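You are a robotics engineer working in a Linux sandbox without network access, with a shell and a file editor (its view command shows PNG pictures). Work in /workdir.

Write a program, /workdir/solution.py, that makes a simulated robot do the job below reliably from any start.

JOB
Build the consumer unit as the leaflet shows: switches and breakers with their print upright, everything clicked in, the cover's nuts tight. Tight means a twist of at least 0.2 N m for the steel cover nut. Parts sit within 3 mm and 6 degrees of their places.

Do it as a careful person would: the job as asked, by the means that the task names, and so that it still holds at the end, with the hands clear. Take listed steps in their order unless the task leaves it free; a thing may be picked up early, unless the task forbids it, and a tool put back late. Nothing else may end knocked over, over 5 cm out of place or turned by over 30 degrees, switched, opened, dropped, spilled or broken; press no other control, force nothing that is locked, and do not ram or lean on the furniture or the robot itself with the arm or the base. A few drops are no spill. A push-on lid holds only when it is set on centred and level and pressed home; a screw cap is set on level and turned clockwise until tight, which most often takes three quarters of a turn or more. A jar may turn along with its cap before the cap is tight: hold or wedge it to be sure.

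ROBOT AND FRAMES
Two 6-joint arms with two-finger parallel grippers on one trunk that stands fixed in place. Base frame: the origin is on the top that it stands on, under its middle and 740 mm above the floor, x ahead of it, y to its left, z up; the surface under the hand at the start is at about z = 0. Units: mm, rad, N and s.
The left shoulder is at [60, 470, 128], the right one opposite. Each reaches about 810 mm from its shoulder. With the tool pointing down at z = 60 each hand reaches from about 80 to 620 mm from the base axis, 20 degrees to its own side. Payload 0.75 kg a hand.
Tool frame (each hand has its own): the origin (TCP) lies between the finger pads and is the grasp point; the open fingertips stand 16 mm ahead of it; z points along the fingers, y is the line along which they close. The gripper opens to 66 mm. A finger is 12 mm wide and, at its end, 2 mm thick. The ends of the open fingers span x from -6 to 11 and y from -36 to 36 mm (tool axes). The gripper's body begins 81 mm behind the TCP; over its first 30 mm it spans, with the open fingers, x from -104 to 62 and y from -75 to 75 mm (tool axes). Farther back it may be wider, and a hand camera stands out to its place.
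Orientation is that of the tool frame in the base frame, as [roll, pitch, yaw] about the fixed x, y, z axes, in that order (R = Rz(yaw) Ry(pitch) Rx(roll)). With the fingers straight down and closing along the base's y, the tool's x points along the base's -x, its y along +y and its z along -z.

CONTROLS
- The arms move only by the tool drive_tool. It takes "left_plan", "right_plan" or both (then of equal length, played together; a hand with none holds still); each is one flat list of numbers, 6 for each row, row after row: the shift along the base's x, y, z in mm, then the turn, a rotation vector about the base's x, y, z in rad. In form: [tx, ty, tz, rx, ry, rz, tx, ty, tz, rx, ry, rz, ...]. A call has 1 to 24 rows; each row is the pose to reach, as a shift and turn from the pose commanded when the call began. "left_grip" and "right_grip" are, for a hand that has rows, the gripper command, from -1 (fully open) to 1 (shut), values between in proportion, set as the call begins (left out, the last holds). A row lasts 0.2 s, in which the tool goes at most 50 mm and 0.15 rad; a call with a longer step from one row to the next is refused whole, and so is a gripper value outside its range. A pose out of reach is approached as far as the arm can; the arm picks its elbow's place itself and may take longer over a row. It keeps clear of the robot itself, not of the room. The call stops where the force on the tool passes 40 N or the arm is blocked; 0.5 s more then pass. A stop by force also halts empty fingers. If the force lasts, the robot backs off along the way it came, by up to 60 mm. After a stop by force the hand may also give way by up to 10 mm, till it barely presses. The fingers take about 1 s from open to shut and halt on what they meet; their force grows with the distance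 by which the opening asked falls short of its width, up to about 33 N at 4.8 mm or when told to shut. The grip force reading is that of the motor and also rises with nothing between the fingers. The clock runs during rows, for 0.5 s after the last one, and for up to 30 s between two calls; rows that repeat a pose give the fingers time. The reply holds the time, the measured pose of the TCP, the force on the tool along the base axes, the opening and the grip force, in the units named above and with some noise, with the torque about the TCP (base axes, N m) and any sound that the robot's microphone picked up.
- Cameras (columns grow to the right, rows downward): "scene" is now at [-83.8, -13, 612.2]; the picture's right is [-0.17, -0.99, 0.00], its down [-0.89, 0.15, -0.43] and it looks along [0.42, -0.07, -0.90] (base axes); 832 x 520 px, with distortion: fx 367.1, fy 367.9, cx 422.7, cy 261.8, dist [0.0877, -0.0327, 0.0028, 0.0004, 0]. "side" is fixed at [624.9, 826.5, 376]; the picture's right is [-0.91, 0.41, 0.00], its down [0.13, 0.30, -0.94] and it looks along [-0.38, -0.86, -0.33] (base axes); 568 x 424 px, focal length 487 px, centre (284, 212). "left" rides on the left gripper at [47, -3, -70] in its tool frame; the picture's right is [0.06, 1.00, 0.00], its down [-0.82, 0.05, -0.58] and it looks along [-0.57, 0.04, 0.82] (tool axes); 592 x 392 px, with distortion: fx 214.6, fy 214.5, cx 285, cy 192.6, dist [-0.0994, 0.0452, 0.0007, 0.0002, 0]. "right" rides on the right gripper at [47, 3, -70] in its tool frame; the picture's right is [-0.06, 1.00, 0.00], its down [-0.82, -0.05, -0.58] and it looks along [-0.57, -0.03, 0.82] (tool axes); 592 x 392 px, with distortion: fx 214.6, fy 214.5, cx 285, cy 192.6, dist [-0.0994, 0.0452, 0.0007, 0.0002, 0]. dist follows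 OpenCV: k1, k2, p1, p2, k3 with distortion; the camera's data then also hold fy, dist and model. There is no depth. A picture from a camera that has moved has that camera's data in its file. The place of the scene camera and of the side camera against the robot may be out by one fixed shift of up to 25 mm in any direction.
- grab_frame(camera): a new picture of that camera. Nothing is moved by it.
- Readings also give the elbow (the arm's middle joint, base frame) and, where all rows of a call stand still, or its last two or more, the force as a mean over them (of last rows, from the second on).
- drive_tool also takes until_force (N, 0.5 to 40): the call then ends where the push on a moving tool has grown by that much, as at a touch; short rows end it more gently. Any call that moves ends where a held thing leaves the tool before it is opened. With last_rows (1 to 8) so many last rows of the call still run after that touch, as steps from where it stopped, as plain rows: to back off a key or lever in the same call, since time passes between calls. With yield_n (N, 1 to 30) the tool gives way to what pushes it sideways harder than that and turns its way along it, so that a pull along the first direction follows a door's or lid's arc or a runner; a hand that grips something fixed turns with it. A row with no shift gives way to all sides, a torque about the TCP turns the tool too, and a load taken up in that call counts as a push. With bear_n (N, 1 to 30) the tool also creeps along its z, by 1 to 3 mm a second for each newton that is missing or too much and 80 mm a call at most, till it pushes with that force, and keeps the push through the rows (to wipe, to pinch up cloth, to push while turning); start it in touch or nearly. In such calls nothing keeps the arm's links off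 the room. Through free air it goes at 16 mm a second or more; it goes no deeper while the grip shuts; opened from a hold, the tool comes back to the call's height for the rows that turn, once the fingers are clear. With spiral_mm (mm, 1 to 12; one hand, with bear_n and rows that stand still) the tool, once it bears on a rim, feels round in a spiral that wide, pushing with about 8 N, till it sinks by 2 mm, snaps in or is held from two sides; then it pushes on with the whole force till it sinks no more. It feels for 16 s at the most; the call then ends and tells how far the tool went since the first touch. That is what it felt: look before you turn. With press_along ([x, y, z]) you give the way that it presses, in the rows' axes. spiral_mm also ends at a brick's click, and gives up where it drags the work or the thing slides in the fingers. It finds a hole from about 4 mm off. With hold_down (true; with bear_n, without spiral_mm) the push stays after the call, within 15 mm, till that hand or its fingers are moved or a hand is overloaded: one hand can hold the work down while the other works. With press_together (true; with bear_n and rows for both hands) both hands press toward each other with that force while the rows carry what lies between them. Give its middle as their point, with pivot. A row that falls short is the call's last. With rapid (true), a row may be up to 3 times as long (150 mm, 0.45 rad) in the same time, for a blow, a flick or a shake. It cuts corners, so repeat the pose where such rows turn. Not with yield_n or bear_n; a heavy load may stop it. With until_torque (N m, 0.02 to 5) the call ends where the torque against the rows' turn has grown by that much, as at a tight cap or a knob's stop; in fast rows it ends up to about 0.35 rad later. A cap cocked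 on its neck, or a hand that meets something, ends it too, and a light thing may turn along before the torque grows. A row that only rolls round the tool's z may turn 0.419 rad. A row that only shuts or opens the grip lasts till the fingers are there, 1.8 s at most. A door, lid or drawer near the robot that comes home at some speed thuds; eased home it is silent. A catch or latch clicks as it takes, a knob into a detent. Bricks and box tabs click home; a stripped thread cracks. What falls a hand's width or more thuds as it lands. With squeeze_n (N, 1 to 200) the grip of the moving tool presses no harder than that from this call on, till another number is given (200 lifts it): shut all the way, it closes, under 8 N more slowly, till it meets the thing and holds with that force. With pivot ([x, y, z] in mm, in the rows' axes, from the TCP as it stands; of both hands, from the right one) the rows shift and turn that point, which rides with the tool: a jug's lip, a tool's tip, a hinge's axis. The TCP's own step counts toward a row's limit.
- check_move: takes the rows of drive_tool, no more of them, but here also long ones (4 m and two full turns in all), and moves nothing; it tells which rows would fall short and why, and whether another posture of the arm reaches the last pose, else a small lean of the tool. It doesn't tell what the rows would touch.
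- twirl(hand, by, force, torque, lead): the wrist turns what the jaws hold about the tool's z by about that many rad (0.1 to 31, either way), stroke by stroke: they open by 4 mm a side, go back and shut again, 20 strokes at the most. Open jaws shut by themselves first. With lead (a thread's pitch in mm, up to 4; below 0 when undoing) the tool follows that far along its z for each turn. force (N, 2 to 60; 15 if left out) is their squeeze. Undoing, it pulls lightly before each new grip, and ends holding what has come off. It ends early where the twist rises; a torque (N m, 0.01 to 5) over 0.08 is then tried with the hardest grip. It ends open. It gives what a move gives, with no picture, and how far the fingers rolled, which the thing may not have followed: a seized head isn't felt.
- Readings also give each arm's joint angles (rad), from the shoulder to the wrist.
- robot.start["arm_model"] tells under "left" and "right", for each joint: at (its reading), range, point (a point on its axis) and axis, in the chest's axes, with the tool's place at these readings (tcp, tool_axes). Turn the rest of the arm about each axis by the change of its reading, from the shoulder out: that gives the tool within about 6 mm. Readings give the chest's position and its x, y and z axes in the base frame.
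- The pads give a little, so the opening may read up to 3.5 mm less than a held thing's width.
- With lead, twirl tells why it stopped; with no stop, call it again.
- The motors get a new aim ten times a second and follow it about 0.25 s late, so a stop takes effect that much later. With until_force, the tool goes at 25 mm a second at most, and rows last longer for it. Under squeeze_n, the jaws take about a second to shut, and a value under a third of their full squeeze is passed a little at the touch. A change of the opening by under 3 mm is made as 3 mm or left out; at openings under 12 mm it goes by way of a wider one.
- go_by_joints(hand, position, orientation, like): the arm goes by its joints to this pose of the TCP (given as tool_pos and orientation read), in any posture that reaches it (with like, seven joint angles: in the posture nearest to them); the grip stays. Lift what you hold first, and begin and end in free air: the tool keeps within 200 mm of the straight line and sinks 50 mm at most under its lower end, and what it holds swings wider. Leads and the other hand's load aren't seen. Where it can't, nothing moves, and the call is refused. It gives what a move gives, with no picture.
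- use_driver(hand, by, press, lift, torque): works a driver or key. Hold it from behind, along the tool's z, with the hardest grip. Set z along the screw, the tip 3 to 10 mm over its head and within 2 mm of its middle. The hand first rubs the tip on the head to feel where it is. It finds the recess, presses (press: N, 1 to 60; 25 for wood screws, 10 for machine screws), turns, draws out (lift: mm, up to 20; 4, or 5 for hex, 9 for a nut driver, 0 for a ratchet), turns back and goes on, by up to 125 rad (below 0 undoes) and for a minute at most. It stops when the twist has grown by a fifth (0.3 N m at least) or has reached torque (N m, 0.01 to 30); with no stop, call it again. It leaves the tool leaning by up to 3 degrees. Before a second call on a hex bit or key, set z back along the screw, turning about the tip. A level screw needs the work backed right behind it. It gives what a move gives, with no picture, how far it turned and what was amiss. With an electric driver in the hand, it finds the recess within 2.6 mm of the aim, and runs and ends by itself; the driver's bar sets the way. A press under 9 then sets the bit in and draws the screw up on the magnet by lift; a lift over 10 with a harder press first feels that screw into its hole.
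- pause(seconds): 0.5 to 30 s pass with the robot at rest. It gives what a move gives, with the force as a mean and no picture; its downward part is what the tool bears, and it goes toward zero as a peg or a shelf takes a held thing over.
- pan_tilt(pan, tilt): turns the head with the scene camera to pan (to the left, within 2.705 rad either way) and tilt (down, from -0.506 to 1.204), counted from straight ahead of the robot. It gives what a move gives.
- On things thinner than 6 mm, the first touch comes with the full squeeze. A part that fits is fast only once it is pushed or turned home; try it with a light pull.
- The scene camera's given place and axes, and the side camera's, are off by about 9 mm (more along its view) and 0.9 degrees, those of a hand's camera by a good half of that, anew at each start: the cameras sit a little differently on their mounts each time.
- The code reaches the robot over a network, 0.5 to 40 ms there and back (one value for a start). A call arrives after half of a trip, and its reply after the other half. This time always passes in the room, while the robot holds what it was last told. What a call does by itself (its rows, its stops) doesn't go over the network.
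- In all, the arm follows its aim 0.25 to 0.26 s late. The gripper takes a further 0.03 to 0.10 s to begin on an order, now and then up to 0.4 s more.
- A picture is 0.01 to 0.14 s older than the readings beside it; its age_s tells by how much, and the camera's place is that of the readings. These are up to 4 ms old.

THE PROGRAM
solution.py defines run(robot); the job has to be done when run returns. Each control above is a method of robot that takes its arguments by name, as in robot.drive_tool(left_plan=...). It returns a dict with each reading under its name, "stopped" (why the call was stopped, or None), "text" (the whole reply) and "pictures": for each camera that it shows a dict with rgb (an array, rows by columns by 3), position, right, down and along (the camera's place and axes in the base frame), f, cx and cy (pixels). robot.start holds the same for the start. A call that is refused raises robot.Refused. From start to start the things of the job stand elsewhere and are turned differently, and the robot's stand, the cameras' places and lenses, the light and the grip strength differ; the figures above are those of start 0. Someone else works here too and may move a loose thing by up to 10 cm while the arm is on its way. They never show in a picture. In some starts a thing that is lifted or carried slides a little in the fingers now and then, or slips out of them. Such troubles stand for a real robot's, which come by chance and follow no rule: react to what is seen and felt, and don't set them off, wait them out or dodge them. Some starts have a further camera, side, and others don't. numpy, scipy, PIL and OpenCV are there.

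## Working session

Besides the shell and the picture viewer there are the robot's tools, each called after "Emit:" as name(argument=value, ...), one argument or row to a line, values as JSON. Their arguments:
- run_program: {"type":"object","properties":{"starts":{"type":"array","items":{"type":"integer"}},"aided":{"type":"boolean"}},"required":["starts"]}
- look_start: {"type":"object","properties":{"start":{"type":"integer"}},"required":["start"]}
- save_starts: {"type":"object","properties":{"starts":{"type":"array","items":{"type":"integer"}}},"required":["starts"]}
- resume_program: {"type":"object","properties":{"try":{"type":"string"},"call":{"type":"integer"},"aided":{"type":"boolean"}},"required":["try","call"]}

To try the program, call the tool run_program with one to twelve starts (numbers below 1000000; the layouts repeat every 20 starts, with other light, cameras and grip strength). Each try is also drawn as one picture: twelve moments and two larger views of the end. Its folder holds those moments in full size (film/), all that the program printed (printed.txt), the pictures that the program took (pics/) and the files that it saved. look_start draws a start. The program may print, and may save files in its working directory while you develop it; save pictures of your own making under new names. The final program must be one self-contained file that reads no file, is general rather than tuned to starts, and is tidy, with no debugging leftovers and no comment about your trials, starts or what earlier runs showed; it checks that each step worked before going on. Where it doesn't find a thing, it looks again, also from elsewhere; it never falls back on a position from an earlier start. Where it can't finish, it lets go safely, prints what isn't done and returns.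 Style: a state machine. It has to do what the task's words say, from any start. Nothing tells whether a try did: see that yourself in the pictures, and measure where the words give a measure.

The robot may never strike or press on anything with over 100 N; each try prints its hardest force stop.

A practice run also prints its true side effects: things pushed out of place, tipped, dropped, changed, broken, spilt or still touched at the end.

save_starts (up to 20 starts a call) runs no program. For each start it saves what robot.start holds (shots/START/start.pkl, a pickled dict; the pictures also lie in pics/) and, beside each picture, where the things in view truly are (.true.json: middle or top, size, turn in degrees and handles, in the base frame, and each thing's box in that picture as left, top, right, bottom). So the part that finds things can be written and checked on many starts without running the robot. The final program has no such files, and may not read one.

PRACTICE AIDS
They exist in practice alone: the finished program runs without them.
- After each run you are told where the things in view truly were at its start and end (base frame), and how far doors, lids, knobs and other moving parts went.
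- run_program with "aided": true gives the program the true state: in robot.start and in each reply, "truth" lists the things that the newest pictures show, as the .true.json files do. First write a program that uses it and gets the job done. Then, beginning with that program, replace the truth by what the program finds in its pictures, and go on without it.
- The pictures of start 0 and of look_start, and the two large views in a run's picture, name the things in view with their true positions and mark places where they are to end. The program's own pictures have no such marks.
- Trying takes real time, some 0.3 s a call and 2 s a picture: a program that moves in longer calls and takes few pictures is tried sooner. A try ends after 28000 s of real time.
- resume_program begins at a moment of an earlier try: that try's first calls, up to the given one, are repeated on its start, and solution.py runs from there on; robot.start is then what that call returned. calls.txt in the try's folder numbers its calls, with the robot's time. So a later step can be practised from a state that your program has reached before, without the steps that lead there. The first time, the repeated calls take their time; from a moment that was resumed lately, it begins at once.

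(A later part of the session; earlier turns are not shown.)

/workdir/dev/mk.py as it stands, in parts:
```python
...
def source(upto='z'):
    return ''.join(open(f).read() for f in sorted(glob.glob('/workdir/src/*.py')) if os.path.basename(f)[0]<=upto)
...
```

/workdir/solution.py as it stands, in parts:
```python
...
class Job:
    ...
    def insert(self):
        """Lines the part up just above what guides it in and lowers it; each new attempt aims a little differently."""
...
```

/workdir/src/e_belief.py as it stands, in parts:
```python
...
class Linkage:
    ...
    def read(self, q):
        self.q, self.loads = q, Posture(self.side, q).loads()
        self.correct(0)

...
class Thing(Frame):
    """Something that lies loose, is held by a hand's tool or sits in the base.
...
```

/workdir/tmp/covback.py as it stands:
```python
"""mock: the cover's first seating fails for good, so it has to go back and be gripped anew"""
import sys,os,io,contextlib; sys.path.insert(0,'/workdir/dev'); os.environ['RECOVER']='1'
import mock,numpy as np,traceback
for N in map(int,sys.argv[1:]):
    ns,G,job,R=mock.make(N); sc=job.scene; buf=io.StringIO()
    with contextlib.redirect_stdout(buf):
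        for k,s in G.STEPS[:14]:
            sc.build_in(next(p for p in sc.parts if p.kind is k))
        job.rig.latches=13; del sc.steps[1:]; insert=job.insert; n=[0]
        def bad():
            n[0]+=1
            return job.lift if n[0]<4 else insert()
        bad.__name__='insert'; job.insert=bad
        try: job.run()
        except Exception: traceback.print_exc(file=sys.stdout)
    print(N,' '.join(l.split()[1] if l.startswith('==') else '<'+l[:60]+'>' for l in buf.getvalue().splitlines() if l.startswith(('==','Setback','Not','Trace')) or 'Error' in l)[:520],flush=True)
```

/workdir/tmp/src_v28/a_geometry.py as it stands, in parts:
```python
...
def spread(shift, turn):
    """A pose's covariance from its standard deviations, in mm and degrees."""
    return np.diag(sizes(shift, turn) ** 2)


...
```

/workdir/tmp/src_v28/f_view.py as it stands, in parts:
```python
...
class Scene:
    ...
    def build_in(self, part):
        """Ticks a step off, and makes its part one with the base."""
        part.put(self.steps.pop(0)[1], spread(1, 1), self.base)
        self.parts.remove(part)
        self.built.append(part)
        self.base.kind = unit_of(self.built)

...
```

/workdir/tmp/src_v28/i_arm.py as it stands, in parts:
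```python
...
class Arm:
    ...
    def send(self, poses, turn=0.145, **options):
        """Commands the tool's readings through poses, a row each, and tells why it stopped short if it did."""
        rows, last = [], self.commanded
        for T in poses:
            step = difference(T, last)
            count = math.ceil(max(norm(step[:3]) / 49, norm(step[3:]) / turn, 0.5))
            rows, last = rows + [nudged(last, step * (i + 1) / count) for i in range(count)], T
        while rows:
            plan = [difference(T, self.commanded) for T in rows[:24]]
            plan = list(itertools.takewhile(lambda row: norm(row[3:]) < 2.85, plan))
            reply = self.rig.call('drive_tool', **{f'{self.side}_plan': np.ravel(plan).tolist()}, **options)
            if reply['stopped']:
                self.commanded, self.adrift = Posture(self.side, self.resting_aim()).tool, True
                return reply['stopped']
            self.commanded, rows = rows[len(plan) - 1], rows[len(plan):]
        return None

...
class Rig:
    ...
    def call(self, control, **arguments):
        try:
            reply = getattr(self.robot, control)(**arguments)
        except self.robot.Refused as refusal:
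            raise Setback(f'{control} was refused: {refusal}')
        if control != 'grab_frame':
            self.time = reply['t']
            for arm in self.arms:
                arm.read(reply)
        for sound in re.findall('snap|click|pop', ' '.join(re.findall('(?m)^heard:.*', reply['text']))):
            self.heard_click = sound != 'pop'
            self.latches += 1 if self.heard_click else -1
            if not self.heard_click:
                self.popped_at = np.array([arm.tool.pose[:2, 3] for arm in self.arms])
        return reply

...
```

```bash
cd /workdir; export OMP_NUM_THREADS=1 OPENBLAS_NUM_THREADS=1; python3 - <<'EOF'
s=open('tmp/covback.py').read()
s=s.replace("sc.build_in(next(p for p in sc.parts if p.kind is k))","p=G.Thing(sc.belief,k,np.eye(4),G.spread(1,1)); sc.parts.append(p); sc.build_in(p)\n        sc.parts[:]=[p for p in sc.parts if p.kind in (G.COVER,G.NUT)]")
open('tmp/covback.py','w').write(s)
EOF
timeout 400 python3 tmp/covback.py 11 16 3 0 1 2 4 5 6 7 8 9 10 12 13 14 15 17 18 19; grep -c "^ok" tmp/p2.txt; grep -v "^ok" tmp/p2.txt
```

```text
11 choose inspect plan pick plan seat lift lift lift <Setback at 34 s: the cover does not go into its seat> recover survey plan set_down plan pick plan seat insert press release check tick_off finish
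16 choose inspect plan pick plan seat lift lift lift <Setback at 35 s: the cover does not go into its seat> recover survey plan set_down plan pick plan seat insert press release check tick_off finish
3 choose inspect plan pick plan seat lift lift lift <Setback at 37 s: the cover does not go into its seat> recover survey plan set_down plan pick plan seat insert press release check tick_off finish
0 choose inspect plan pick plan seat lift lift lift <Setback at 35 s: the cover does not go into its seat> recover survey plan set_down plan pick plan seat insert press release check tick_off finish
1 choose inspect plan pick plan seat lift lift lift <Setback at 33 s: the cover does not go into its seat> recover survey plan set_down plan pick plan seat insert press release check tick_off finish
2 choose inspect plan pick plan seat lift lift lift <Setback at 36 s: the cover does not go into its seat> recover survey plan set_down plan pick plan seat insert press release check tick_off finish
4 choose inspect plan pick plan seat lift lift lift <Setback at 38 s: the cover does not go into its seat> recover survey plan set_down plan pick plan seat insert press release check tick_off finish
5 choose inspect plan pick plan seat lift lift lift <Setback at 31 s: the cover does not go into its seat> recover survey plan set_down plan pick plan seat insert press release check tick_off finish
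6 choose inspect plan pick plan seat lift lift lift <Setback at 33 s: the cover does not go into its seat> recover survey plan set_down plan pick plan seat insert press release check tick_off finish
7 choose inspect plan pick plan seat lift lift lift <Setback at 36 s: the cover does not go into its seat> recover survey plan set_down plan pick plan seat insert press release check tick_off finish
8 choose inspect plan pick plan seat lift lift lift <Setback at 37 s: the cover does not go into its seat> recover survey plan set_down plan pick plan seat insert press release check tick_off finish
9 choose inspect plan pick plan seat lift lift lift <Setback at 34 s: the cover does not go into its seat> recover survey plan set_down plan pick plan seat insert press release check tick_off finish
10 choose inspect plan pick plan seat lift lift lift <Setback at 34 s: the right arm can not go there> recover survey plan seat insert press release check tick_off finish
12 choose inspect plan pick plan seat lift lift lift <Setback at 34 s: the cover does not go into its seat> recover survey plan set_down plan pick plan seat insert press release check tick_off finish
13 choose inspect plan pick plan seat lift lift lift <Setback at 32 s: the cover does not go into its seat> recover survey plan set_down plan pick plan seat insert press release check tick_off finish
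14 choose inspect plan pick plan seat lift lift lift <Setback at 36 s: the cover does not go into its seat> recover survey plan set_down plan pick plan seat insert press release check tick_off finish
15 choose inspect plan pick plan seat lift lift lift <Setback at 32 s: the cover does not go into its seat> recover survey plan set_down plan pick plan seat insert press release check tick_off finish
17 choose inspect plan pick plan seat lift lift lift <Setback at 36 s: the cover does not go into its seat> recover survey plan set_down plan pick plan seat insert press release check tick_off finish
18 choose inspect plan pick plan seat lift lift lift <Setback at 35 s: the cover does not go into its seat> recover survey plan set_down plan pick plan seat insert press release check tick_off finish
19 choose inspect plan pick plan seat lift lift lift <Setback at 34 s: the cover does not go into its seat> recover survey plan set_down plan pick plan seat insert press release check tick_off finish
76
NONE blanking module [167.0 351.0] x [ 0.0 -1.0  0.0] z [-0.0 -0.0 -1.0] 0.3s
shove shove shove shove  blanking module [514.0 216.0] x [1.0 0.0 0.0] z [ 0.0 -0.0 -1.0] 0.8s
shove shove shove shove  blanking module [ 553.0 -294.0] x [ 0.7 -0.7  0.0] z [-0.0 -0.0 -1.0] 0.5s
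shove shove shove shove  earth bar [498.0 -20.0] x [-0.0 -1.0  0.0] z [0.0 0.0 1.0] 4.7s
```

```bash
cd /workdir; export OMP_NUM_THREADS=1 OPENBLAS_NUM_THREADS=1; cat dev/tq.py | head -20; RUN=031 python3 dev/tq.py 5 0.53 250:100:5 250:345:5 250:368:5 250:630:5 252:190:5; awk '$2>340 && $2<385' runs/031_start250/calls.txt | tr '\n' ';' | sed 's/drive_tool/d/g; s/grab_frame/G/g; s/ s / /g'
```

```text
"""tq.py cols scale RUN:t:n ...: the last n pictures up to time t of each -> tmp/v.png"""
import sys,os,cv2; sys.path.insert(0,'/workdir/dev'); import tp
items=[]
for a in sys.argv[3:]:
    run,t,n=a.split(':'); g,p=tp.timed(run if '_' in run else os.environ.get('RUN','026')+'_start'+run)
    items+=[(f'{run[-3:]} {tt:.0f}s {os.path.basename(q)[:-4]}',cv2.imread(q)) for (k,tt),q in zip(g,p) if tt<=float(t)+.7][-int(n):]
tp.montage(items,int(sys.argv[1]),float(sys.argv[2]))
216 340.8 d;217 340.9 G;218 342.1 d;219 345.4 d;220 345.5 G;221 346.5 d;222 347.4 d;223 348.4 d;224 349.9 d;225 349.9 G;226 350.9 d;227 352.1 d;228 353.1 d;229 354.0 d;230 354.9 d;231 355.9 d;232 357.0 d;233 357.7 d;234 357.7 G;235 358.8 d;236 361.5 d;237 362.2 d;238 362.2 G;239 366.3 d;240 370.8 d;241 371.5 d;242 374.2 d;243 375.9 d;244 376.7 go_by_joints;245 380.0 d;
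```

View /workdir/tmp/v.png

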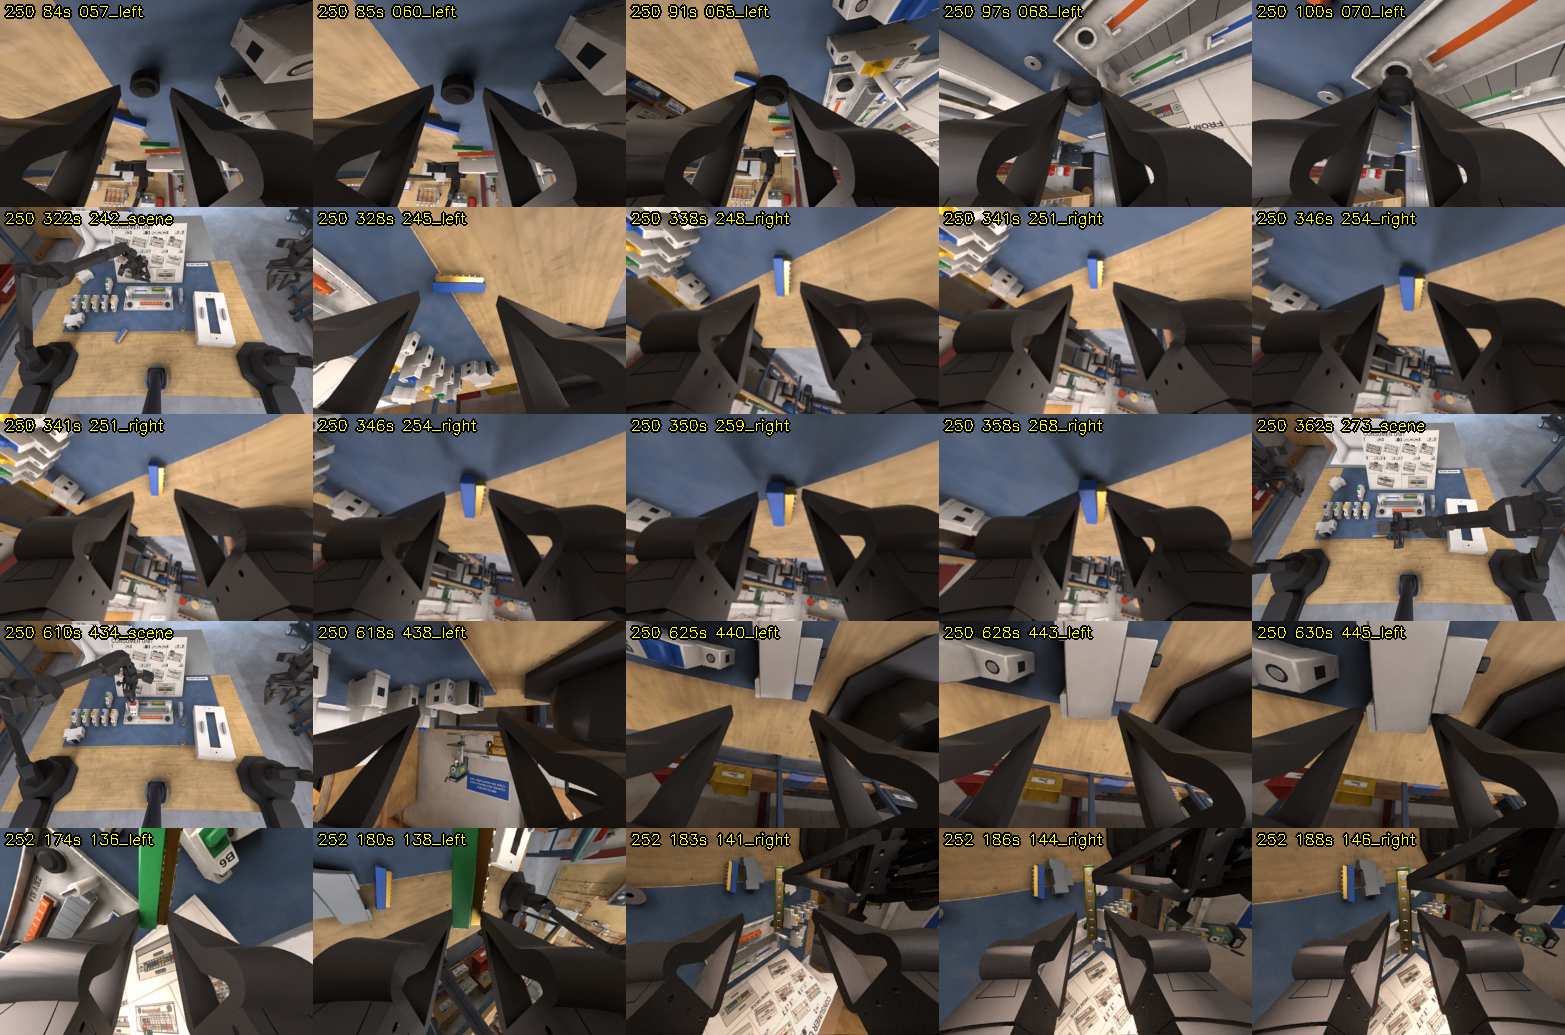

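```bash
cd /workdir && export OMP_NUM_THREADS=1 OPENBLAS_NUM_THREADS=1 && python3 -c "import sys; sys.path.insert(0,'dev'); import mk; open('solution.py','w').write(mk.source())" && cp solution.py tmp/solution_v29.py && rm -rf tmp/src_v29 && cp -r src tmp/src_v29 && python3 -m py_compile solution.py && wc solution.py && diff tmp/solution_v28.py solution.py
```

```text
  2800  17299 144397 solution.py
1149c1149,1150
<     vantages are where it was inspected from; misses counts the looks and grasps in a row that didn't find it.
---
>     vantages are where it was inspected from; misses counts the looks and grasps in a row that didn't find it;
>     came_from is its pose when it was last taken from the ground.
1154c1155
<         self.kind, self.vantages, self.misses = kind, [], 0
---
>         self.kind, self.vantages, self.misses, self.came_from = kind, [], 0, local
1555,1556c1556,1557
< # The camera's post and the arms' pedestals; the leaflet with its stand, in the leaflet's own frame.
< FIXTURES = blocks_of([box((-120, 50), (-50, 50), (0, 130), 'robot'), box((-130, 25), (-25, 25), (0, 700), 'robot'),
---
> # The camera's post and the arms' pedestals; the post's round foot; the leaflet with its stand, in the leaflet's own frame.
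> FIXTURES = blocks_of([box((-130, 25), (-25, 25), (0, 700), 'robot'),
1558a1560
> POST_FOOT = blocks_of([box((-r, r), (-r, r), (0, top), 'robot') for r, top in ((51, 65), (38, 130))])
1585c1587,1588
<         return cls(scene.ground, [(np.eye(4), FIXTURES, False), (scene.bench.pose @ LEAFLET_ON_BENCH, LEAFLET, False)]
---
>         return cls(scene.ground, [(np.eye(4), FIXTURES, False), (np.eye(4), POST_FOOT, True),
>                                   (scene.bench.pose @ LEAFLET_ON_BENCH, LEAFLET, False)]
1740,1741c1743,1744
<     for axis, sign, arm in itertools.product(part.pose[:3, :3].T, SIDES, arms):
<         R = pointing(heading(axis) + sign * pi / 2)
---
>     for axis, sign, lean, arm in itertools.product(part.pose[:3, :3].T, SIDES, (0, 0.45, -0.45), arms):
>         R = pointing(heading(axis) + sign * pi / 2, lean)
1759c1762
<     A part that stays is only gripped where it is, and not lifted.
---
>     A part that stays is only gripped where it is, and not lifted; one too big for any free spot can go back.
1773c1776,1777
<         places += [((i + 2) * self.seats, kind.resting(R, spot, scene.ground(spot))) for i, (spot, R) in enumerate(stances)]
---
>         rests = [kind.resting(R, spot, scene.ground(spot)) for spot, R in stances] or [thing.came_from] * bool(holder)
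>         places += [((i + 2) * self.seats, T) for i, T in enumerate(rests)]
2233a2238
> ALONG_STUD = spread((1.5, 1.5, 4), 1.5)
2459a2465,2466
>         if not self.scene.over_base(part.kind, part.pose):
>             part.came_from = part.pose
2474c2481
<         return view.track(self.part, spread(4, 8) if self.part.parent else NUDGE)
---
>         return view.track(self.part, ALONG_STUD if self.on_stud else spread(4, 8) if self.part.parent else NUDGE)
2638c2645,2646
<         One that stays high is lifted out; one that only fails to click is in turn left to be gripped anew, and lifted out.
---
>         One that stays high is lifted out. One that only fails to click, or the cover, which may settle by itself,
>         is in turn let go and lifted out.
2650c2658,2659
<         stuck = self.off_seat(part)[2] > 3 or part.kind.entry.clicks and self.spent['press'] % 2 == 0
---
>         high, again = self.off_seat(part)[2] > 3, self.spent['press'] % 2 == 0
>         stuck = (high and again) if part.kind is COVER else (high or again and part.kind.entry.clicks)
```

```bash
cd /workdir && export OMP_NUM_THREADS=1 OPENBLAS_NUM_THREADS=1 && (timeout 400 python3 dev/mock.py 16 > tmp/m16.txt 2>&1 & timeout 400 python3 dev/mock.py 3 > tmp/m3.txt 2>&1; wait); tail -n 5 tmp/m16.txt tmp/m3.txt
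```

```text
==> tmp/m16.txt <==
16 t1145 calls 535 pics 261 cpu 44  | grom pL15 SL0  | grom pL0 dL0 pR0 SR0  | busb pR1 SR0  | eart pR0 SR0  | neut pR17 hR51 SL15  | main  | main  | main pL0 dL0 pL30 dL60 pL0 SL0  | trip  | trip  | trip pL12 dL0 pL30 dL60 pR15 SR15  | yell pL0 dL0 pR15 SR15  | yell pL0 dL0 pR15 SR16  | blue pL0 dL0 pR15 SR16  | blue pL0 dL0 pR15 SR16  | gree pL0 dL0 pR15 SR15  | gree pL0 dL0 pR15 SR15  | blan pR0 SR1  | cove pR0 SR1  | nut pL13 SL0  | nut pR6 SR0 

==> tmp/m3.txt <==
3 t1186 calls 543 pics 256 cpu 37  | grom pL1 SL0  | grom pL0 dL0 pR0 SR0  | busb pR2 SR1  | eart pL16 hL43 SR0  | neut pL13 hL42 SR15  | main pL33 dL45 pR15 SR15  | trip pL46 dL45 pR15 SR15  | yell pL0 dL0 pR15 SR15  | yell pL0 dL0 pR15 SR15  | blue pL1 dL1 pR0 SR0  | blue pL0 dL0 pR0 SR0  | gree pL0 dL0 pR0 SR0  | gree pL0 dL0 pR0 SR0  | blan pR45 dR44 pR0 SR0  | cove pR0 SR0  | nut pL0 SL0  | nut pR0 SR0 
```

Emit:
run_program(
  starts=[253,254,255,256,257,258,259,260,261,262],
)

```text
start 253: the program ran to its end; ended at 1560 s after 1037 calls; force stops 0; side effects: none; picture: runs/032_start253/film.png
truly, at the start (base frame, mm): consumer unit base middle [412.0, -82.0, 52.0], turned -89.0 degrees; orange busbar middle [316.0, -316.0, 16.0], turned -11.0 degrees; white front cover middle [352.0, -463.0, 43.0], turned -10.0 degrees; cable grommet middle [195.0, 11.0, 14.0], turned 112.0 degrees; cable grommet middle [498.0, 104.0, 20.0], turned -150.0 degrees; blue neutral bar middle [204.0, -47.0, 15.0], turned -28.0 degrees; green earth bar middle [289.0, 86.0, 15.0], turned -89.0 degrees; red main switch middle [524.0, 367.0, 24.0], turned 91.0 degrees; black trip switch middle [543.0, 253.0, 27.0], turned 107.0 degrees; yellow breaker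 middle [356.0, 207.0, 46.0], turned -89.0 degrees; yellow breaker middle [358.0, 107.0, 46.0], turned -89.0 degrees; blue breaker middle [353.0, 307.0, 46.0], turned -89.0 degrees; blue breaker middle [357.0, 157.0, 46.0], turned -89.0 degrees; green breaker middle [354.0, 257.0, 46.0], turned -89.0 degrees; green breaker middle [482.0, 165.0, 46.0], turned -89.0 degrees; grey blanking module middle [430.0, -262.0, 18.0], turned 130.0 degrees
truly, at the end (base frame, mm): consumer unit base middle [411.0, -82.0, 52.0], turned -89.0 degrees; white front cover middle [410.0, -84.0, 59.0], turned -89.0 degrees; cable grommet middle [362.0, -191.0, 25.0], turned -103.0 degrees; cable grommet middle [357.0, 25.0, 25.0], turned -168.0 degrees; blue neutral bar middle [466.0, -26.0, 26.0], turned 91.0 degrees; green earth bar middle [469.0, -136.0, 26.0], turned -89.0 degrees; red main switch middle [410.0, -1.0, 65.0], turned -88.0 degrees; black trip switch middle [410.0, -37.0, 65.0], turned -88.0 degrees; yellow breaker middle [411.0, -64.0, 65.0], turned -88.0 degrees; yellow breaker middle [411.0, -82.0, 65.0], turned -88.0 degrees; blue breaker middle [412.0, -100.0, 65.0], turned -88.0 degrees; blue breaker middle [412.0, -118.0, 65.0], turned -88.0 degrees; green breaker middle [413.0, -136.0, 65.0], turned -89.0 degrees; green breaker middle [413.0, -154.0, 65.0], turned -89.0 degrees; grey blanking module middle [413.0, -172.0, 61.0], turned -89.0 degrees; steel cover nut middle [414.0, -204.0, 84.0], turned 175.0 degrees
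Setback at 1526 s: the nut is not on its stud

start 254: the program ran to its end; ended at 1522 s after 1037 calls; force stops 0; side effects: none; picture: runs/032_start254/film.png
truly, at the start (base frame, mm): consumer unit base middle [403.0, -15.0, 52.0], turned -90.0 degrees; orange busbar middle [191.0, -122.0, 15.0], turned 118.0 degrees; white front cover middle [457.0, -388.0, 43.0], turned -84.0 degrees; cable grommet middle [201.0, 334.0, 20.0], turned -78.0 degrees; cable grommet middle [408.0, 444.0, 11.0], turned -95.0 degrees; blue neutral bar middle [190.0, 32.0, 12.0], turned -110.0 degrees; green earth bar middle [214.0, 152.0, 15.0], turned -51.0 degrees; red main switch middle [512.0, 317.0, 27.0], turned -41.0 degrees; black trip switch middle [504.0, 411.0, 27.0], turned 88.0 degrees; yellow breaker middle [354.0, 275.0, 46.0], turned -90.0 degrees; yellow breaker middle [354.0, 175.0, 46.0], turned -90.0 degrees; blue breaker middle [354.0, 375.0, 46.0], turned -90.0 degrees; blue breaker middle [354.0, 225.0, 46.0], turned -90.0 degrees; green breaker middle [354.0, 325.0, 46.0], turned -90.0 degrees; green breaker middle [479.0, 230.0, 46.0], turned -90.0 degrees; grey blanking module middle [218.0, -208.0, 18.0], turned -125.0 degrees
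truly, at the end (base frame, mm): consumer unit base middle [403.0, -15.0, 52.0], turned -90.0 degrees; orange busbar middle [361.0, -31.0, 20.0], turned 90.0 degrees; white front cover middle [402.0, -16.0, 59.0], turned -90.0 degrees; cable grommet middle [350.0, -123.0, 25.0], turned -102.0 degrees; cable grommet middle [351.0, 93.0, 25.0], turned -123.0 degrees; blue neutral bar middle [459.0, 40.0, 26.0], turned 90.0 degrees; green earth bar middle [458.0, -70.0, 26.0], turned -90.0 degrees; red main switch middle [403.0, 66.0, 65.0], turned -90.0 degrees; black trip switch middle [403.0, 30.0, 65.0], turned -90.0 degrees; yellow breaker middle [403.0, 3.0, 65.0], turned -91.0 degrees; yellow breaker middle [403.0, -15.0, 65.0], turned -90.0 degrees; blue breaker middle [403.0, -33.0, 65.0], turned -90.0 degrees; blue breaker middle [402.0, -51.0, 65.0], turned -90.0 degrees; green breaker middle [402.0, -69.0, 65.0], turned -90.0 degrees; green breaker middle [402.0, -87.0, 65.0], turned -90.0 degrees; grey blanking module middle [402.0, -105.0, 61.0], turned -90.0 degrees

start 255: the program ran to its end; ended at 1699 s after 1093 calls; force stops 0; side effects: none; picture: runs/032_start255/film.png
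truly, at the start (base frame, mm): consumer unit base middle [406.0, -87.0, 52.0], turned -88.0 degrees; orange busbar middle [301.0, -61.0, 16.0], turned 87.0 degrees; white front cover middle [413.0, -494.0, 43.0], turned -167.0 degrees; cable grommet middle [156.0, -98.0, 11.0], turned 19.0 degrees; cable grommet middle [242.0, 299.0, 20.0], turned -85.0 degrees; blue neutral bar middle [216.0, -12.0, 15.0], turned -16.0 degrees; green earth bar middle [199.0, 159.0, 15.0], turned -32.0 degrees; red main switch middle [512.0, 283.0, 27.0], turned -50.0 degrees; black trip switch middle [204.0, 83.0, 27.0], turned 160.0 degrees; yellow breaker middle [344.0, 200.0, 46.0], turned -88.0 degrees; yellow breaker middle [348.0, 100.0, 46.0], turned -88.0 degrees; blue breaker middle [340.0, 300.0, 46.0], turned -88.0 degrees; blue breaker middle [346.0, 150.0, 46.0], turned -88.0 degrees; green breaker middle [342.0, 250.0, 46.0], turned -88.0 degrees; green breaker middle [471.0, 160.0, 46.0], turned -88.0 degrees; grey blanking module middle [193.0, -242.0, 16.0], turned -178.0 degrees
truly, at the end (base frame, mm): consumer unit base middle [405.0, -87.0, 52.0], turned -88.0 degrees; orange busbar middle [364.0, -104.0, 20.0], turned 92.0 degrees; white front cover middle [404.0, -87.0, 59.0], turned 92.0 degrees; cable grommet middle [357.0, -197.0, 25.0], turned 88.0 degrees; cable grommet middle [349.0, 19.0, 25.0], turned -150.0 degrees; blue neutral bar middle [459.0, -30.0, 26.0], turned -87.0 degrees; green earth bar middle [463.0, -140.0, 26.0], turned -88.0 degrees; red main switch middle [402.0, -6.0, 65.0], turned -88.0 degrees; black trip switch middle [403.0, -42.0, 65.0], turned -87.0 degrees; yellow breaker middle [404.0, -69.0, 65.0], turned -88.0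 degrees; yellow breaker middle [405.0, -87.0, 65.0], turned -88.0 degrees; blue breaker middle [406.0, -105.0, 65.0], turned -88.0 degrees; blue breaker middle [406.0, -123.0, 65.0], turned -88.0 degrees; green breaker middle [407.0, -141.0, 65.0], turned -88.0 degrees; green breaker middle [408.0, -159.0, 65.0], turned -88.0 degrees; grey blanking module middle [409.0, -177.0, 61.0], turned -88.0 degrees
Setback at 1273 s: the nut is not where it was

start 256: the program ran to its end; ended at 1751 s after 1187 calls; force stops 6, the hardest at 53 N; side effects: none; picture: runs/032_start256/film.png
truly, at the start (base frame, mm): consumer unit base middle [396.0, -42.0, 52.0], turned -91.0 degrees; orange busbar middle [225.0, -154.0, 16.0], turned -179.0 degrees; white front cover middle [315.0, -352.0, 43.0], turned 173.0 degrees; cable grommet middle [273.0, 374.0, 20.0], turned 34.0 degrees; cable grommet middle [235.0, 215.0, 20.0], turned -134.0 degrees; blue neutral bar middle [205.0, 76.0, 15.0], turned -101.0 degrees; green earth bar middle [257.0, -10.0, 22.0], turned -91.0 degrees; red main switch middle [568.0, 342.0, 27.0], turned 4.0 degrees; black trip switch middle [186.0, 300.0, 25.0], turned 179.0 degrees; yellow breaker middle [350.0, 249.0, 46.0], turned -91.0 degrees; yellow breaker middle [349.0, 149.0, 46.0], turned -91.0 degrees; blue breaker middle [351.0, 349.0, 46.0], turned -91.0 degrees; blue breaker middle [349.0, 199.0, 46.0], turned -91.0 degrees; green breaker middle [351.0, 299.0, 46.0], turned -91.0 degrees; green breaker middle [474.0, 202.0, 46.0], turned -91.0 degrees; grey blanking module middle [394.0, -227.0, 42.0], turned -91.0 degrees
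truly, at the end (base frame, mm): consumer unit base middle [395.0, -43.0, 52.0], turned -91.0 degrees; orange busbar middle [353.0, -58.0, 20.0], turned 89.0 degrees; white front cover middle [396.0, -44.0, 59.0], turned -91.0 degrees; cable grommet middle [345.0, 66.0, 25.0], turned 48.0 degrees; cable grommet middle [341.0, -150.0, 25.0], turned 141.0 degrees; blue neutral bar middle [452.0, 11.0, 26.0], turned -91.0 degrees; green earth bar middle [450.0, -99.0, 26.0], turned -91.0 degrees; red main switch middle [397.0, 38.0, 65.0], turned -91.0 degrees; black trip switch middle [396.0, 2.0, 65.0], turned -91.0 degrees; yellow breaker middle [396.0, -25.0, 65.0], turned -91.0 degrees; yellow breaker middle [395.0, -43.0, 65.0], turned -90.0 degrees; blue breaker middle [395.0, -61.0, 65.0], turned -90.0 degrees; blue breaker middle [395.0, -79.0, 65.0], turned -91.0 degrees; green breaker middle [394.0, -97.0, 65.0], turned -91.0 degrees; green breaker middle [394.0, -116.0, 65.0], turned -91.0 degrees; grey blanking module middle [394.0, -133.0, 62.0], turned 89.0 degrees
Setback at 512 s: the right arm stopped: stopped in row 6 (right hand): the held thing left the tool; the commanded pose is now the measured one
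Setback at 1330 s: the fingers have slipped off the nut
Setback at 1578 s: the fingers have slipped off the nut
Setback at 1692 s: the right arm stopped: stopped in row 8 (right hand): the force on the tool passed its limit at 53 N (the readings are from after the stop); the commanded pose is now the measured one
Not done: a part has come out of its latch

start 257: the program ran to its end; ended at 803 s after 461 calls; force stops 0; side effects: none; picture: runs/032_start257/film.png
truly, at the start (base frame, mm): consumer unit base middle [422.0, 9.0, 52.0], turned -90.0 degrees; orange busbar middle [282.0, -81.0, 16.0], turned -90.0 degrees; white front cover middle [317.0, -345.0, 43.0], turned 163.0 degrees; cable grommet middle [539.0, 397.0, 20.0], turned 117.0 degrees; cable grommet middle [450.0, 402.0, 20.0], turned 61.0 degrees; blue neutral bar middle [226.0, 124.0, 15.0], turned 81.0 degrees; green earth bar middle [208.0, -169.0, 13.0], turned -61.0 degrees; red main switch middle [214.0, 324.0, 27.0], turned -180.0 degrees; black trip switch middle [504.0, 333.0, 27.0], turned -100.0 degrees; yellow breaker middle [371.0, 299.0, 46.0], turned -90.0 degrees; yellow breaker middle [371.0, 199.0, 46.0], turned -90.0 degrees; blue breaker middle [370.0, 399.0, 46.0], turned -90.0 degrees; blue breaker middle [371.0, 249.0, 46.0], turned -90.0 degrees; green breaker middle [370.0, 349.0, 46.0], turned -90.0 degrees; green breaker middle [496.0, 254.0, 46.0], turned -90.0 degrees; grey blanking module middle [502.0, -197.0, 18.0], turned 167.0 degrees
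truly, at the end (base frame, mm): consumer unit base middle [422.0, 9.0, 52.0], turned -90.0 degrees; orange busbar middle [380.0, -7.0, 20.0], turned -90.0 degrees; white front cover middle [317.0, -345.0, 43.0], turned 163.0 degrees; cable grommet middle [370.0, -99.0, 25.0], turned -173.0 degrees; cable grommet middle [369.0, 117.0, 25.0], turned -177.0 degrees; blue neutral bar middle [478.0, 64.0, 26.0], turned 90.0 degrees; green earth bar middle [478.0, -46.0, 26.0], turned -89.0 degrees; red main switch middle [145.0, 324.0, 18.0], turned -8.0 degrees; black trip switch middle [504.0, 333.0, 27.0], turned -95.0 degrees; yellow breaker middle [371.0, 299.0, 46.0], turned -90.0 degrees; yellow breaker middle [371.0, 199.0, 46.0], turned -90.0 degrees; blue breaker middle [370.0, 399.0, 46.0], turned -90.0 degrees; blue breaker middle [371.0, 249.0, 46.0], turned -90.0 degrees; green breaker middle [371.0, 349.0, 46.0], turned -90.0 degrees; green breaker middle [496.0, 254.0, 46.0], turned -90.0 degrees; grey blanking module middle [502.0, -197.0, 18.0], turned 168.0 degrees
Setback at 120 s: the grommet does not go into its seat
Setback at 126 s: the left arm is held up
Setback at 440 s: the base is not where it was
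Setback at 450 s: the base is not where it was
Setback at 509 s: the left arm is held up
Setback at 521 s: the left arm is held up
Setback at 528 s: the left arm is held up
Setback at 535 s: the left arm is held up
Setback at 542 s: the left arm is held up
Setback at 549 s: the left arm is held up
Setback at 556 s: the left arm is held up
Setback at 563 s: the left arm is held up
Setback at 570 s: the left arm is held up
Setback at 577 s: the left arm is held up
Setback at 583 s: the left arm is held up
Setback at 590 s: the left arm is held up
Setback at 597 s: the left arm is held up
Setback at 604 s: the left arm is held up
Setback at 611 s: the left arm is held up
Setback at 618 s: the left arm is held up
Setback at 624 s: the left arm is held up
Setback at 632 s: the left arm is held up
Setback at 638 s: the left arm is held up
Setback at 645 s: the left arm is held up
Setback at 652 s: the left arm is held up
Setback at 659 s: the left arm is held up
Setback at 666 s: the left arm is held up
Setback at 673 s: the left arm is held up
Setback at 680 s: the left arm is held up
Setback at 687 s: the left arm is held up
Setback at 693 s: the left arm is held up
Setback at 700 s: the left arm is held up
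Setback at 707 s: the left arm is held up
Setback at 714 s: the left arm is held up
Setback at 721 s: the left arm is held up
Setback at 728 s: the left arm is held up
Setback at 735 s: the left arm is held up
Setback at 742 s: the left arm is held up
Setback at 748 s: the left arm is held up
Setback at 756 s: the left arm is held up
Setback at 762 s: the left arm is held up
Setback at 769 s: the left arm is held up
Setback at 776 s: the left arm is held up
Setback at 783 s: the left arm is held up
Setback at 790 s: the left arm is held up
Setback at 797 s: the left arm is held up
Not done: main switch, trip switch, yellow breaker, yellow breaker, blue breaker, blue breaker, green breaker, green breaker, blanking module, cover, nut, nut

start 258: the program ran to its end; ended at 1631 s after 1116 calls; force stops 2, the hardest at 40 N; side effects: none; picture: runs/032_start258/film.png
truly, at the start (base frame, mm): consumer unit base middle [408.0, -60.0, 52.0], turned -92.0 degrees; orange busbar middle [261.0, -167.0, 16.0], turned -96.0 degrees; white front cover middle [374.0, -384.0, 43.0], turned -2.0 degrees; cable grommet middle [197.0, 58.0, 13.0], turned -99.0 degrees; cable grommet middle [477.0, 114.0, 20.0], turned 98.0 degrees; blue neutral bar middle [253.0, -5.0, 15.0], turned -155.0 degrees; green earth bar middle [212.0, -151.0, 15.0], turned 77.0 degrees; red main switch middle [542.0, 347.0, 27.0], turned 50.0 degrees; black trip switch middle [495.0, 241.0, 46.0], turned -92.0 degrees; yellow breaker middle [370.0, 232.0, 46.0], turned -92.0 degrees; yellow breaker middle [366.0, 132.0, 46.0], turned -92.0 degrees; blue breaker middle [374.0, 332.0, 46.0], turned -92.0 degrees; blue breaker middle [368.0, 182.0, 46.0], turned -92.0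 degrees; green breaker middle [372.0, 282.0, 46.0], turned -92.0 degrees; green breaker middle [493.0, 182.0, 46.0], turned -92.0 degrees; grey blanking module middle [400.0, -245.0, 42.0], turned -92.0 degrees
truly, at the end (base frame, mm): consumer unit base middle [405.0, -61.0, 52.0], turned -93.0 degrees; orange busbar middle [362.0, -75.0, 20.0], turned -93.0 degrees; white front cover middle [404.0, -62.0, 59.0], turned 86.0 degrees; cable grommet middle [346.0, -166.0, 25.0], turned 136.0 degrees; cable grommet middle [359.0, 50.0, 25.0], turned 130.0 degrees; blue neutral bar middle [464.0, -10.0, 26.0], turned -93.0 degrees; green earth bar middle [457.0, -119.0, 26.0], turned -93.0 degrees; red main switch middle [409.0, 20.0, 65.0], turned -93.0 degrees; black trip switch middle [407.0, -16.0, 65.0], turned -93.0 degrees; yellow breaker middle [406.0, -43.0, 65.0], turned -93.0 degrees; yellow breaker middle [405.0, -61.0, 65.0], turned -93.0 degrees; blue breaker middle [404.0, -79.0, 65.0], turned -93.0 degrees; blue breaker middle [402.0, -97.0, 65.0], turned -93.0 degrees; green breaker middle [401.0, -115.0, 65.0], turned -93.0 degrees; green breaker middle [400.0, -133.0, 65.0], turned -94.0 degrees; grey blanking module middle [399.0, -151.0, 61.0], turned -94.0 degrees
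Setback at 1207 s: the nut is not made out in the fingers
Setback at 1596 s: the fingers have slipped off the nut

start 259: the program ran to its end; ended at 1658 s after 1072 calls; force stops 0; side effects: none; picture: runs/032_start259/film.png
truly, at the start (base frame, mm): consumer unit base middle [416.0, -66.0, 52.0], turned -90.0 degrees; orange busbar middle [243.0, 133.0, 16.0], turned -97.0 degrees; white front cover middle [431.0, -414.0, 43.0], turned 179.0 degrees; cable grommet middle [302.0, 39.0, 20.0], turned 84.0 degrees; cable grommet middle [566.0, 338.0, 20.0], turned 59.0 degrees; blue neutral bar middle [218.0, -90.0, 15.0], turned 108.0 degrees; green earth bar middle [232.0, 12.0, 15.0], turned -113.0 degrees; red main switch middle [285.0, 364.0, 27.0], turned 87.0 degrees; black trip switch middle [199.0, 243.0, 25.0], turned 180.0 degrees; yellow breaker middle [367.0, 224.0, 46.0], turned -90.0 degrees; yellow breaker middle [366.0, 124.0, 46.0], turned -90.0 degrees; blue breaker middle [367.0, 324.0, 46.0], turned -90.0 degrees; blue breaker middle [367.0, 174.0, 46.0], turned -90.0 degrees; green breaker middle [367.0, 274.0, 46.0], turned -90.0 degrees; green breaker middle [492.0, 179.0, 46.0], turned -90.0 degrees; grey blanking module middle [377.0, -272.0, 18.0], turned -123.0 degrees
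truly, at the end (base frame, mm): consumer unit base middle [414.0, -66.0, 52.0], turned -91.0 degrees; orange busbar middle [372.0, -82.0, 20.0], turned -91.0 degrees; white front cover middle [416.0, -65.0, 59.0], turned 89.0 degrees; cable grommet middle [361.0, -173.0, 25.0], turned 68.0 degrees; cable grommet middle [364.0, 43.0, 25.0], turned 26.0 degrees; blue neutral bar middle [471.0, -12.0, 26.0], turned 90.0 degrees; green earth bar middle [470.0, -122.0, 26.0], turned -91.0 degrees; red main switch middle [415.0, 15.0, 65.0], turned -90.0 degrees; black trip switch middle [415.0, -21.0, 65.0], turned -90.0 degrees; yellow breaker middle [415.0, -48.0, 65.0], turned -90.0 degrees; yellow breaker middle [414.0, -66.0, 65.0], turned -90.0 degrees; blue breaker middle [414.0, -84.0, 65.0], turned -91.0 degrees; blue breaker middle [414.0, -102.0, 65.0], turned -91.0 degrees; green breaker middle [414.0, -120.0, 65.0], turned -91.0 degrees; green breaker middle [414.0, -138.0, 65.0], turned -91.0 degrees; grey blanking module middle [413.0, -156.0, 61.0], turned 89.0 degrees
Setback at 1145 s: the base is not where it was
Setback at 1219 s: the nut is not where it was

start 260: the program ran to its end; ended at 1583 s after 1008 calls; force stops 0; side effects: none; picture: runs/032_start260/film.png
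truly, at the start (base frame, mm): consumer unit base middle [367.0, -35.0, 52.0], turned -89.0 degrees; orange busbar middle [154.0, -149.0, 13.0], turned -99.0 degrees; white front cover middle [353.0, -360.0, 43.0], turned 1.0 degrees; cable grommet middle [493.0, 415.0, 14.0], turned -176.0 degrees; cable grommet middle [436.0, 289.0, 20.0], turned 113.0 degrees; blue neutral bar middle [175.0, 149.0, 15.0], turned -49.0 degrees; green earth bar middle [174.0, 14.0, 15.0], turned 79.0 degrees; red main switch middle [435.0, 341.0, 46.0], turned -89.0 degrees; black trip switch middle [531.0, 280.0, 27.0], turned 68.0 degrees; yellow breaker middle [312.0, 254.0, 46.0], turned -89.0 degrees; yellow breaker middle [314.0, 154.0, 46.0], turned -89.0 degrees; blue breaker middle [310.0, 354.0, 46.0], turned -89.0 degrees; blue breaker middle [313.0, 204.0, 46.0], turned -89.0 degrees; green breaker middle [311.0, 304.0, 46.0], turned -89.0 degrees; green breaker middle [438.0, 211.0, 46.0], turned -89.0 degrees; grey blanking module middle [420.0, -227.0, 18.0], turned -128.0 degrees
truly, at the end (base frame, mm): consumer unit base middle [367.0, -35.0, 52.0], turned -89.0 degrees; orange busbar middle [325.0, -51.0, 20.0], turned -89.0 degrees; white front cover middle [366.0, -36.0, 59.0], turned 91.0 degrees; cable grommet middle [313.0, 72.0, 25.0], turned 50.0 degrees; cable grommet middle [317.0, -144.0, 25.0], turned 25.0 degrees; blue neutral bar middle [422.0, 21.0, 26.0], turned 91.0 degrees; green earth bar middle [424.0, -89.0, 26.0], turned 91.0 degrees; red main switch middle [365.0, 46.0, 65.0], turned -89.0 degrees; black trip switch middle [366.0, 10.0, 65.0], turned -88.0 degrees; yellow breaker middle [366.0, -17.0, 65.0], turned -89.0 degrees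; yellow breaker middle [367.0, -35.0, 65.0], turned -89.0 degrees; blue breaker middle [367.0, -53.0, 65.0], turned -89.0 degrees; blue breaker middle [367.0, -71.0, 65.0], turned -89.0 degrees; green breaker middle [368.0, -89.0, 65.0], turned -89.0 degrees; green breaker middle [368.0, -107.0, 65.0], turned -89.0 degrees; grey blanking module middle [368.0, -125.0, 61.0], turned 91.0 degrees

start 261: the program ran to its end; ended at 1689 s after 1121 calls; force stops 0; side effects: none; picture: runs/032_start261/film.png
truly, at the start (base frame, mm): consumer unit base middle [409.0, -60.0, 52.0], turned -91.0 degrees; orange busbar middle [255.0, -33.0, 16.0], turned -35.0 degrees; white front cover middle [328.0, -436.0, 43.0], turned -135.0 degrees; cable grommet middle [578.0, 180.0, 20.0], turned -42.0 degrees; cable grommet middle [242.0, 238.0, 20.0], turned -144.0 degrees; blue neutral bar middle [196.0, 66.0, 13.0], turned 156.0 degrees; green earth bar middle [202.0, -194.0, 15.0], turned -107.0 degrees; red main switch middle [565.0, 261.0, 27.0], turned 90.0 degrees; black trip switch middle [288.0, 385.0, 25.0], turned 89.0 degrees; yellow breaker middle [363.0, 231.0, 46.0], turned -91.0 degrees; yellow breaker middle [362.0, 131.0, 46.0], turned -91.0 degrees; blue breaker middle [365.0, 331.0, 46.0], turned -91.0 degrees; blue breaker middle [362.0, 181.0, 46.0], turned -91.0 degrees; green breaker middle [364.0, 281.0, 46.0], turned -91.0 degrees; green breaker middle [487.0, 184.0, 46.0], turned -91.0 degrees; grey blanking module middle [406.0, -245.0, 42.0], turned -91.0 degrees
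truly, at the end (base frame, mm): consumer unit base middle [408.0, -60.0, 52.0], turned -91.0 degrees; orange busbar middle [367.0, -76.0, 20.0], turned -91.0 degrees; white front cover middle [408.0, -61.0, 59.0], turned 89.0 degrees; cable grommet middle [358.0, 49.0, 25.0], turned -110.0 degrees; blue neutral bar middle [465.0, -6.0, 26.0], turned 89.0 degrees; green earth bar middle [463.0, -116.0, 26.0], turned -91.0 degrees; red main switch middle [410.0, 21.0, 65.0], turned -91.0 degrees; black trip switch middle [409.0, -15.0, 65.0], turned -90.0 degrees; yellow breaker middle [409.0, -42.0, 65.0], turned -91.0 degrees; yellow breaker middle [408.0, -60.0, 65.0], turned -90.0 degrees; blue breaker middle [408.0, -78.0, 65.0], turned -90.0 degrees; blue breaker middle [408.0, -96.0, 65.0], turned -91.0 degrees; green breaker middle [407.0, -114.0, 65.0], turned -91.0 degrees; green breaker middle [407.0, -132.0, 65.0], turned -91.0 degrees; grey blanking module middle [407.0, -150.0, 61.0], turned 89.0 degrees; steel cover nut middle [406.0, -182.0, 84.0], turned -104.0 degrees
Setback at 654 s: the left arm stopped: stopped in row 9 (left hand): the held thing left the tool; the commanded pose is now the measured one
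Setback at 845 s: the right arm stopped: stopped in row 13 (right hand): the held thing left the tool; the commanded pose is now the measured one
Setback at 1452 s: the fingers have slipped off the nut

start 262: the program ran to its end; ended at 1650 s after 1054 calls; force stops 1, the hardest at 42 N; side effects: none; picture: runs/032_start262/film.png
truly, at the start (base frame, mm): consumer unit base middle [409.0, -53.0, 52.0], turned -91.0 degrees; orange busbar middle [223.0, -138.0, 16.0], turned 169.0 degrees; white front cover middle [400.0, -464.0, 43.0], turned 108.0 degrees; cable grommet middle [290.0, 338.0, 20.0], turned 75.0 degrees; cable grommet middle [615.0, 391.0, 14.0], turned 179.0 degrees; blue neutral bar middle [197.0, 285.0, 12.0], turned -67.0 degrees; green earth bar middle [189.0, 100.0, 12.0], turned -34.0 degrees; red main switch middle [465.0, 380.0, 26.0], turned 89.0 degrees; black trip switch middle [566.0, 231.0, 27.0], turned 8.0 degrees; yellow breaker middle [364.0, 237.0, 46.0], turned -91.0 degrees; yellow breaker middle [363.0, 137.0, 46.0], turned -91.0 degrees; blue breaker middle [366.0, 337.0, 46.0], turned -91.0 degrees; blue breaker middle [363.0, 187.0, 46.0], turned -91.0 degrees; green breaker middle [365.0, 287.0, 46.0], turned -91.0 degrees; green breaker middle [489.0, 190.0, 46.0], turned -91.0 degrees; grey blanking module middle [406.0, -238.0, 42.0], turned -91.0 degrees
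truly, at the end (base frame, mm): consumer unit base middle [408.0, -54.0, 52.0], turned -92.0 degrees; orange busbar middle [365.0, -68.0, 20.0], turned 89.0 degrees; white front cover middle [408.0, -54.0, 59.0], turned -92.0 degrees; cable grommet middle [353.0, -160.0, 25.0], turned -15.0 degrees; cable grommet middle [358.0, 55.0, 25.0], turned -101.0 degrees; blue neutral bar middle [465.0, 0.0, 26.0], turned 89.0 degrees; green earth bar middle [462.0, -110.0, 26.0], turned 89.0 degrees; red main switch middle [410.0, 27.0, 65.0], turned -91.0 degrees; black trip switch middle [409.0, -9.0, 65.0], turned -91.0 degrees; yellow breaker middle [408.0, -36.0, 65.0], turned -92.0 degrees; yellow breaker middle [408.0, -54.0, 65.0], turned -91.0 degrees; blue breaker middle [407.0, -72.0, 65.0], turned -91.0 degrees; blue breaker middle [407.0, -90.0, 65.0], turned -92.0 degrees; green breaker middle [406.0, -108.0, 65.0], turned -92.0 degrees; green breaker middle [406.0, -126.0, 65.0], turned -92.0 degrees; grey blanking module middle [405.0, -144.0, 61.0], turned -91.0 degrees
Setback at 244 s: the earth bar is not where it was
Setback at 812 s: the blue breaker does not come down
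Setback at 1471 s: the nut is not made out in the fingers
```

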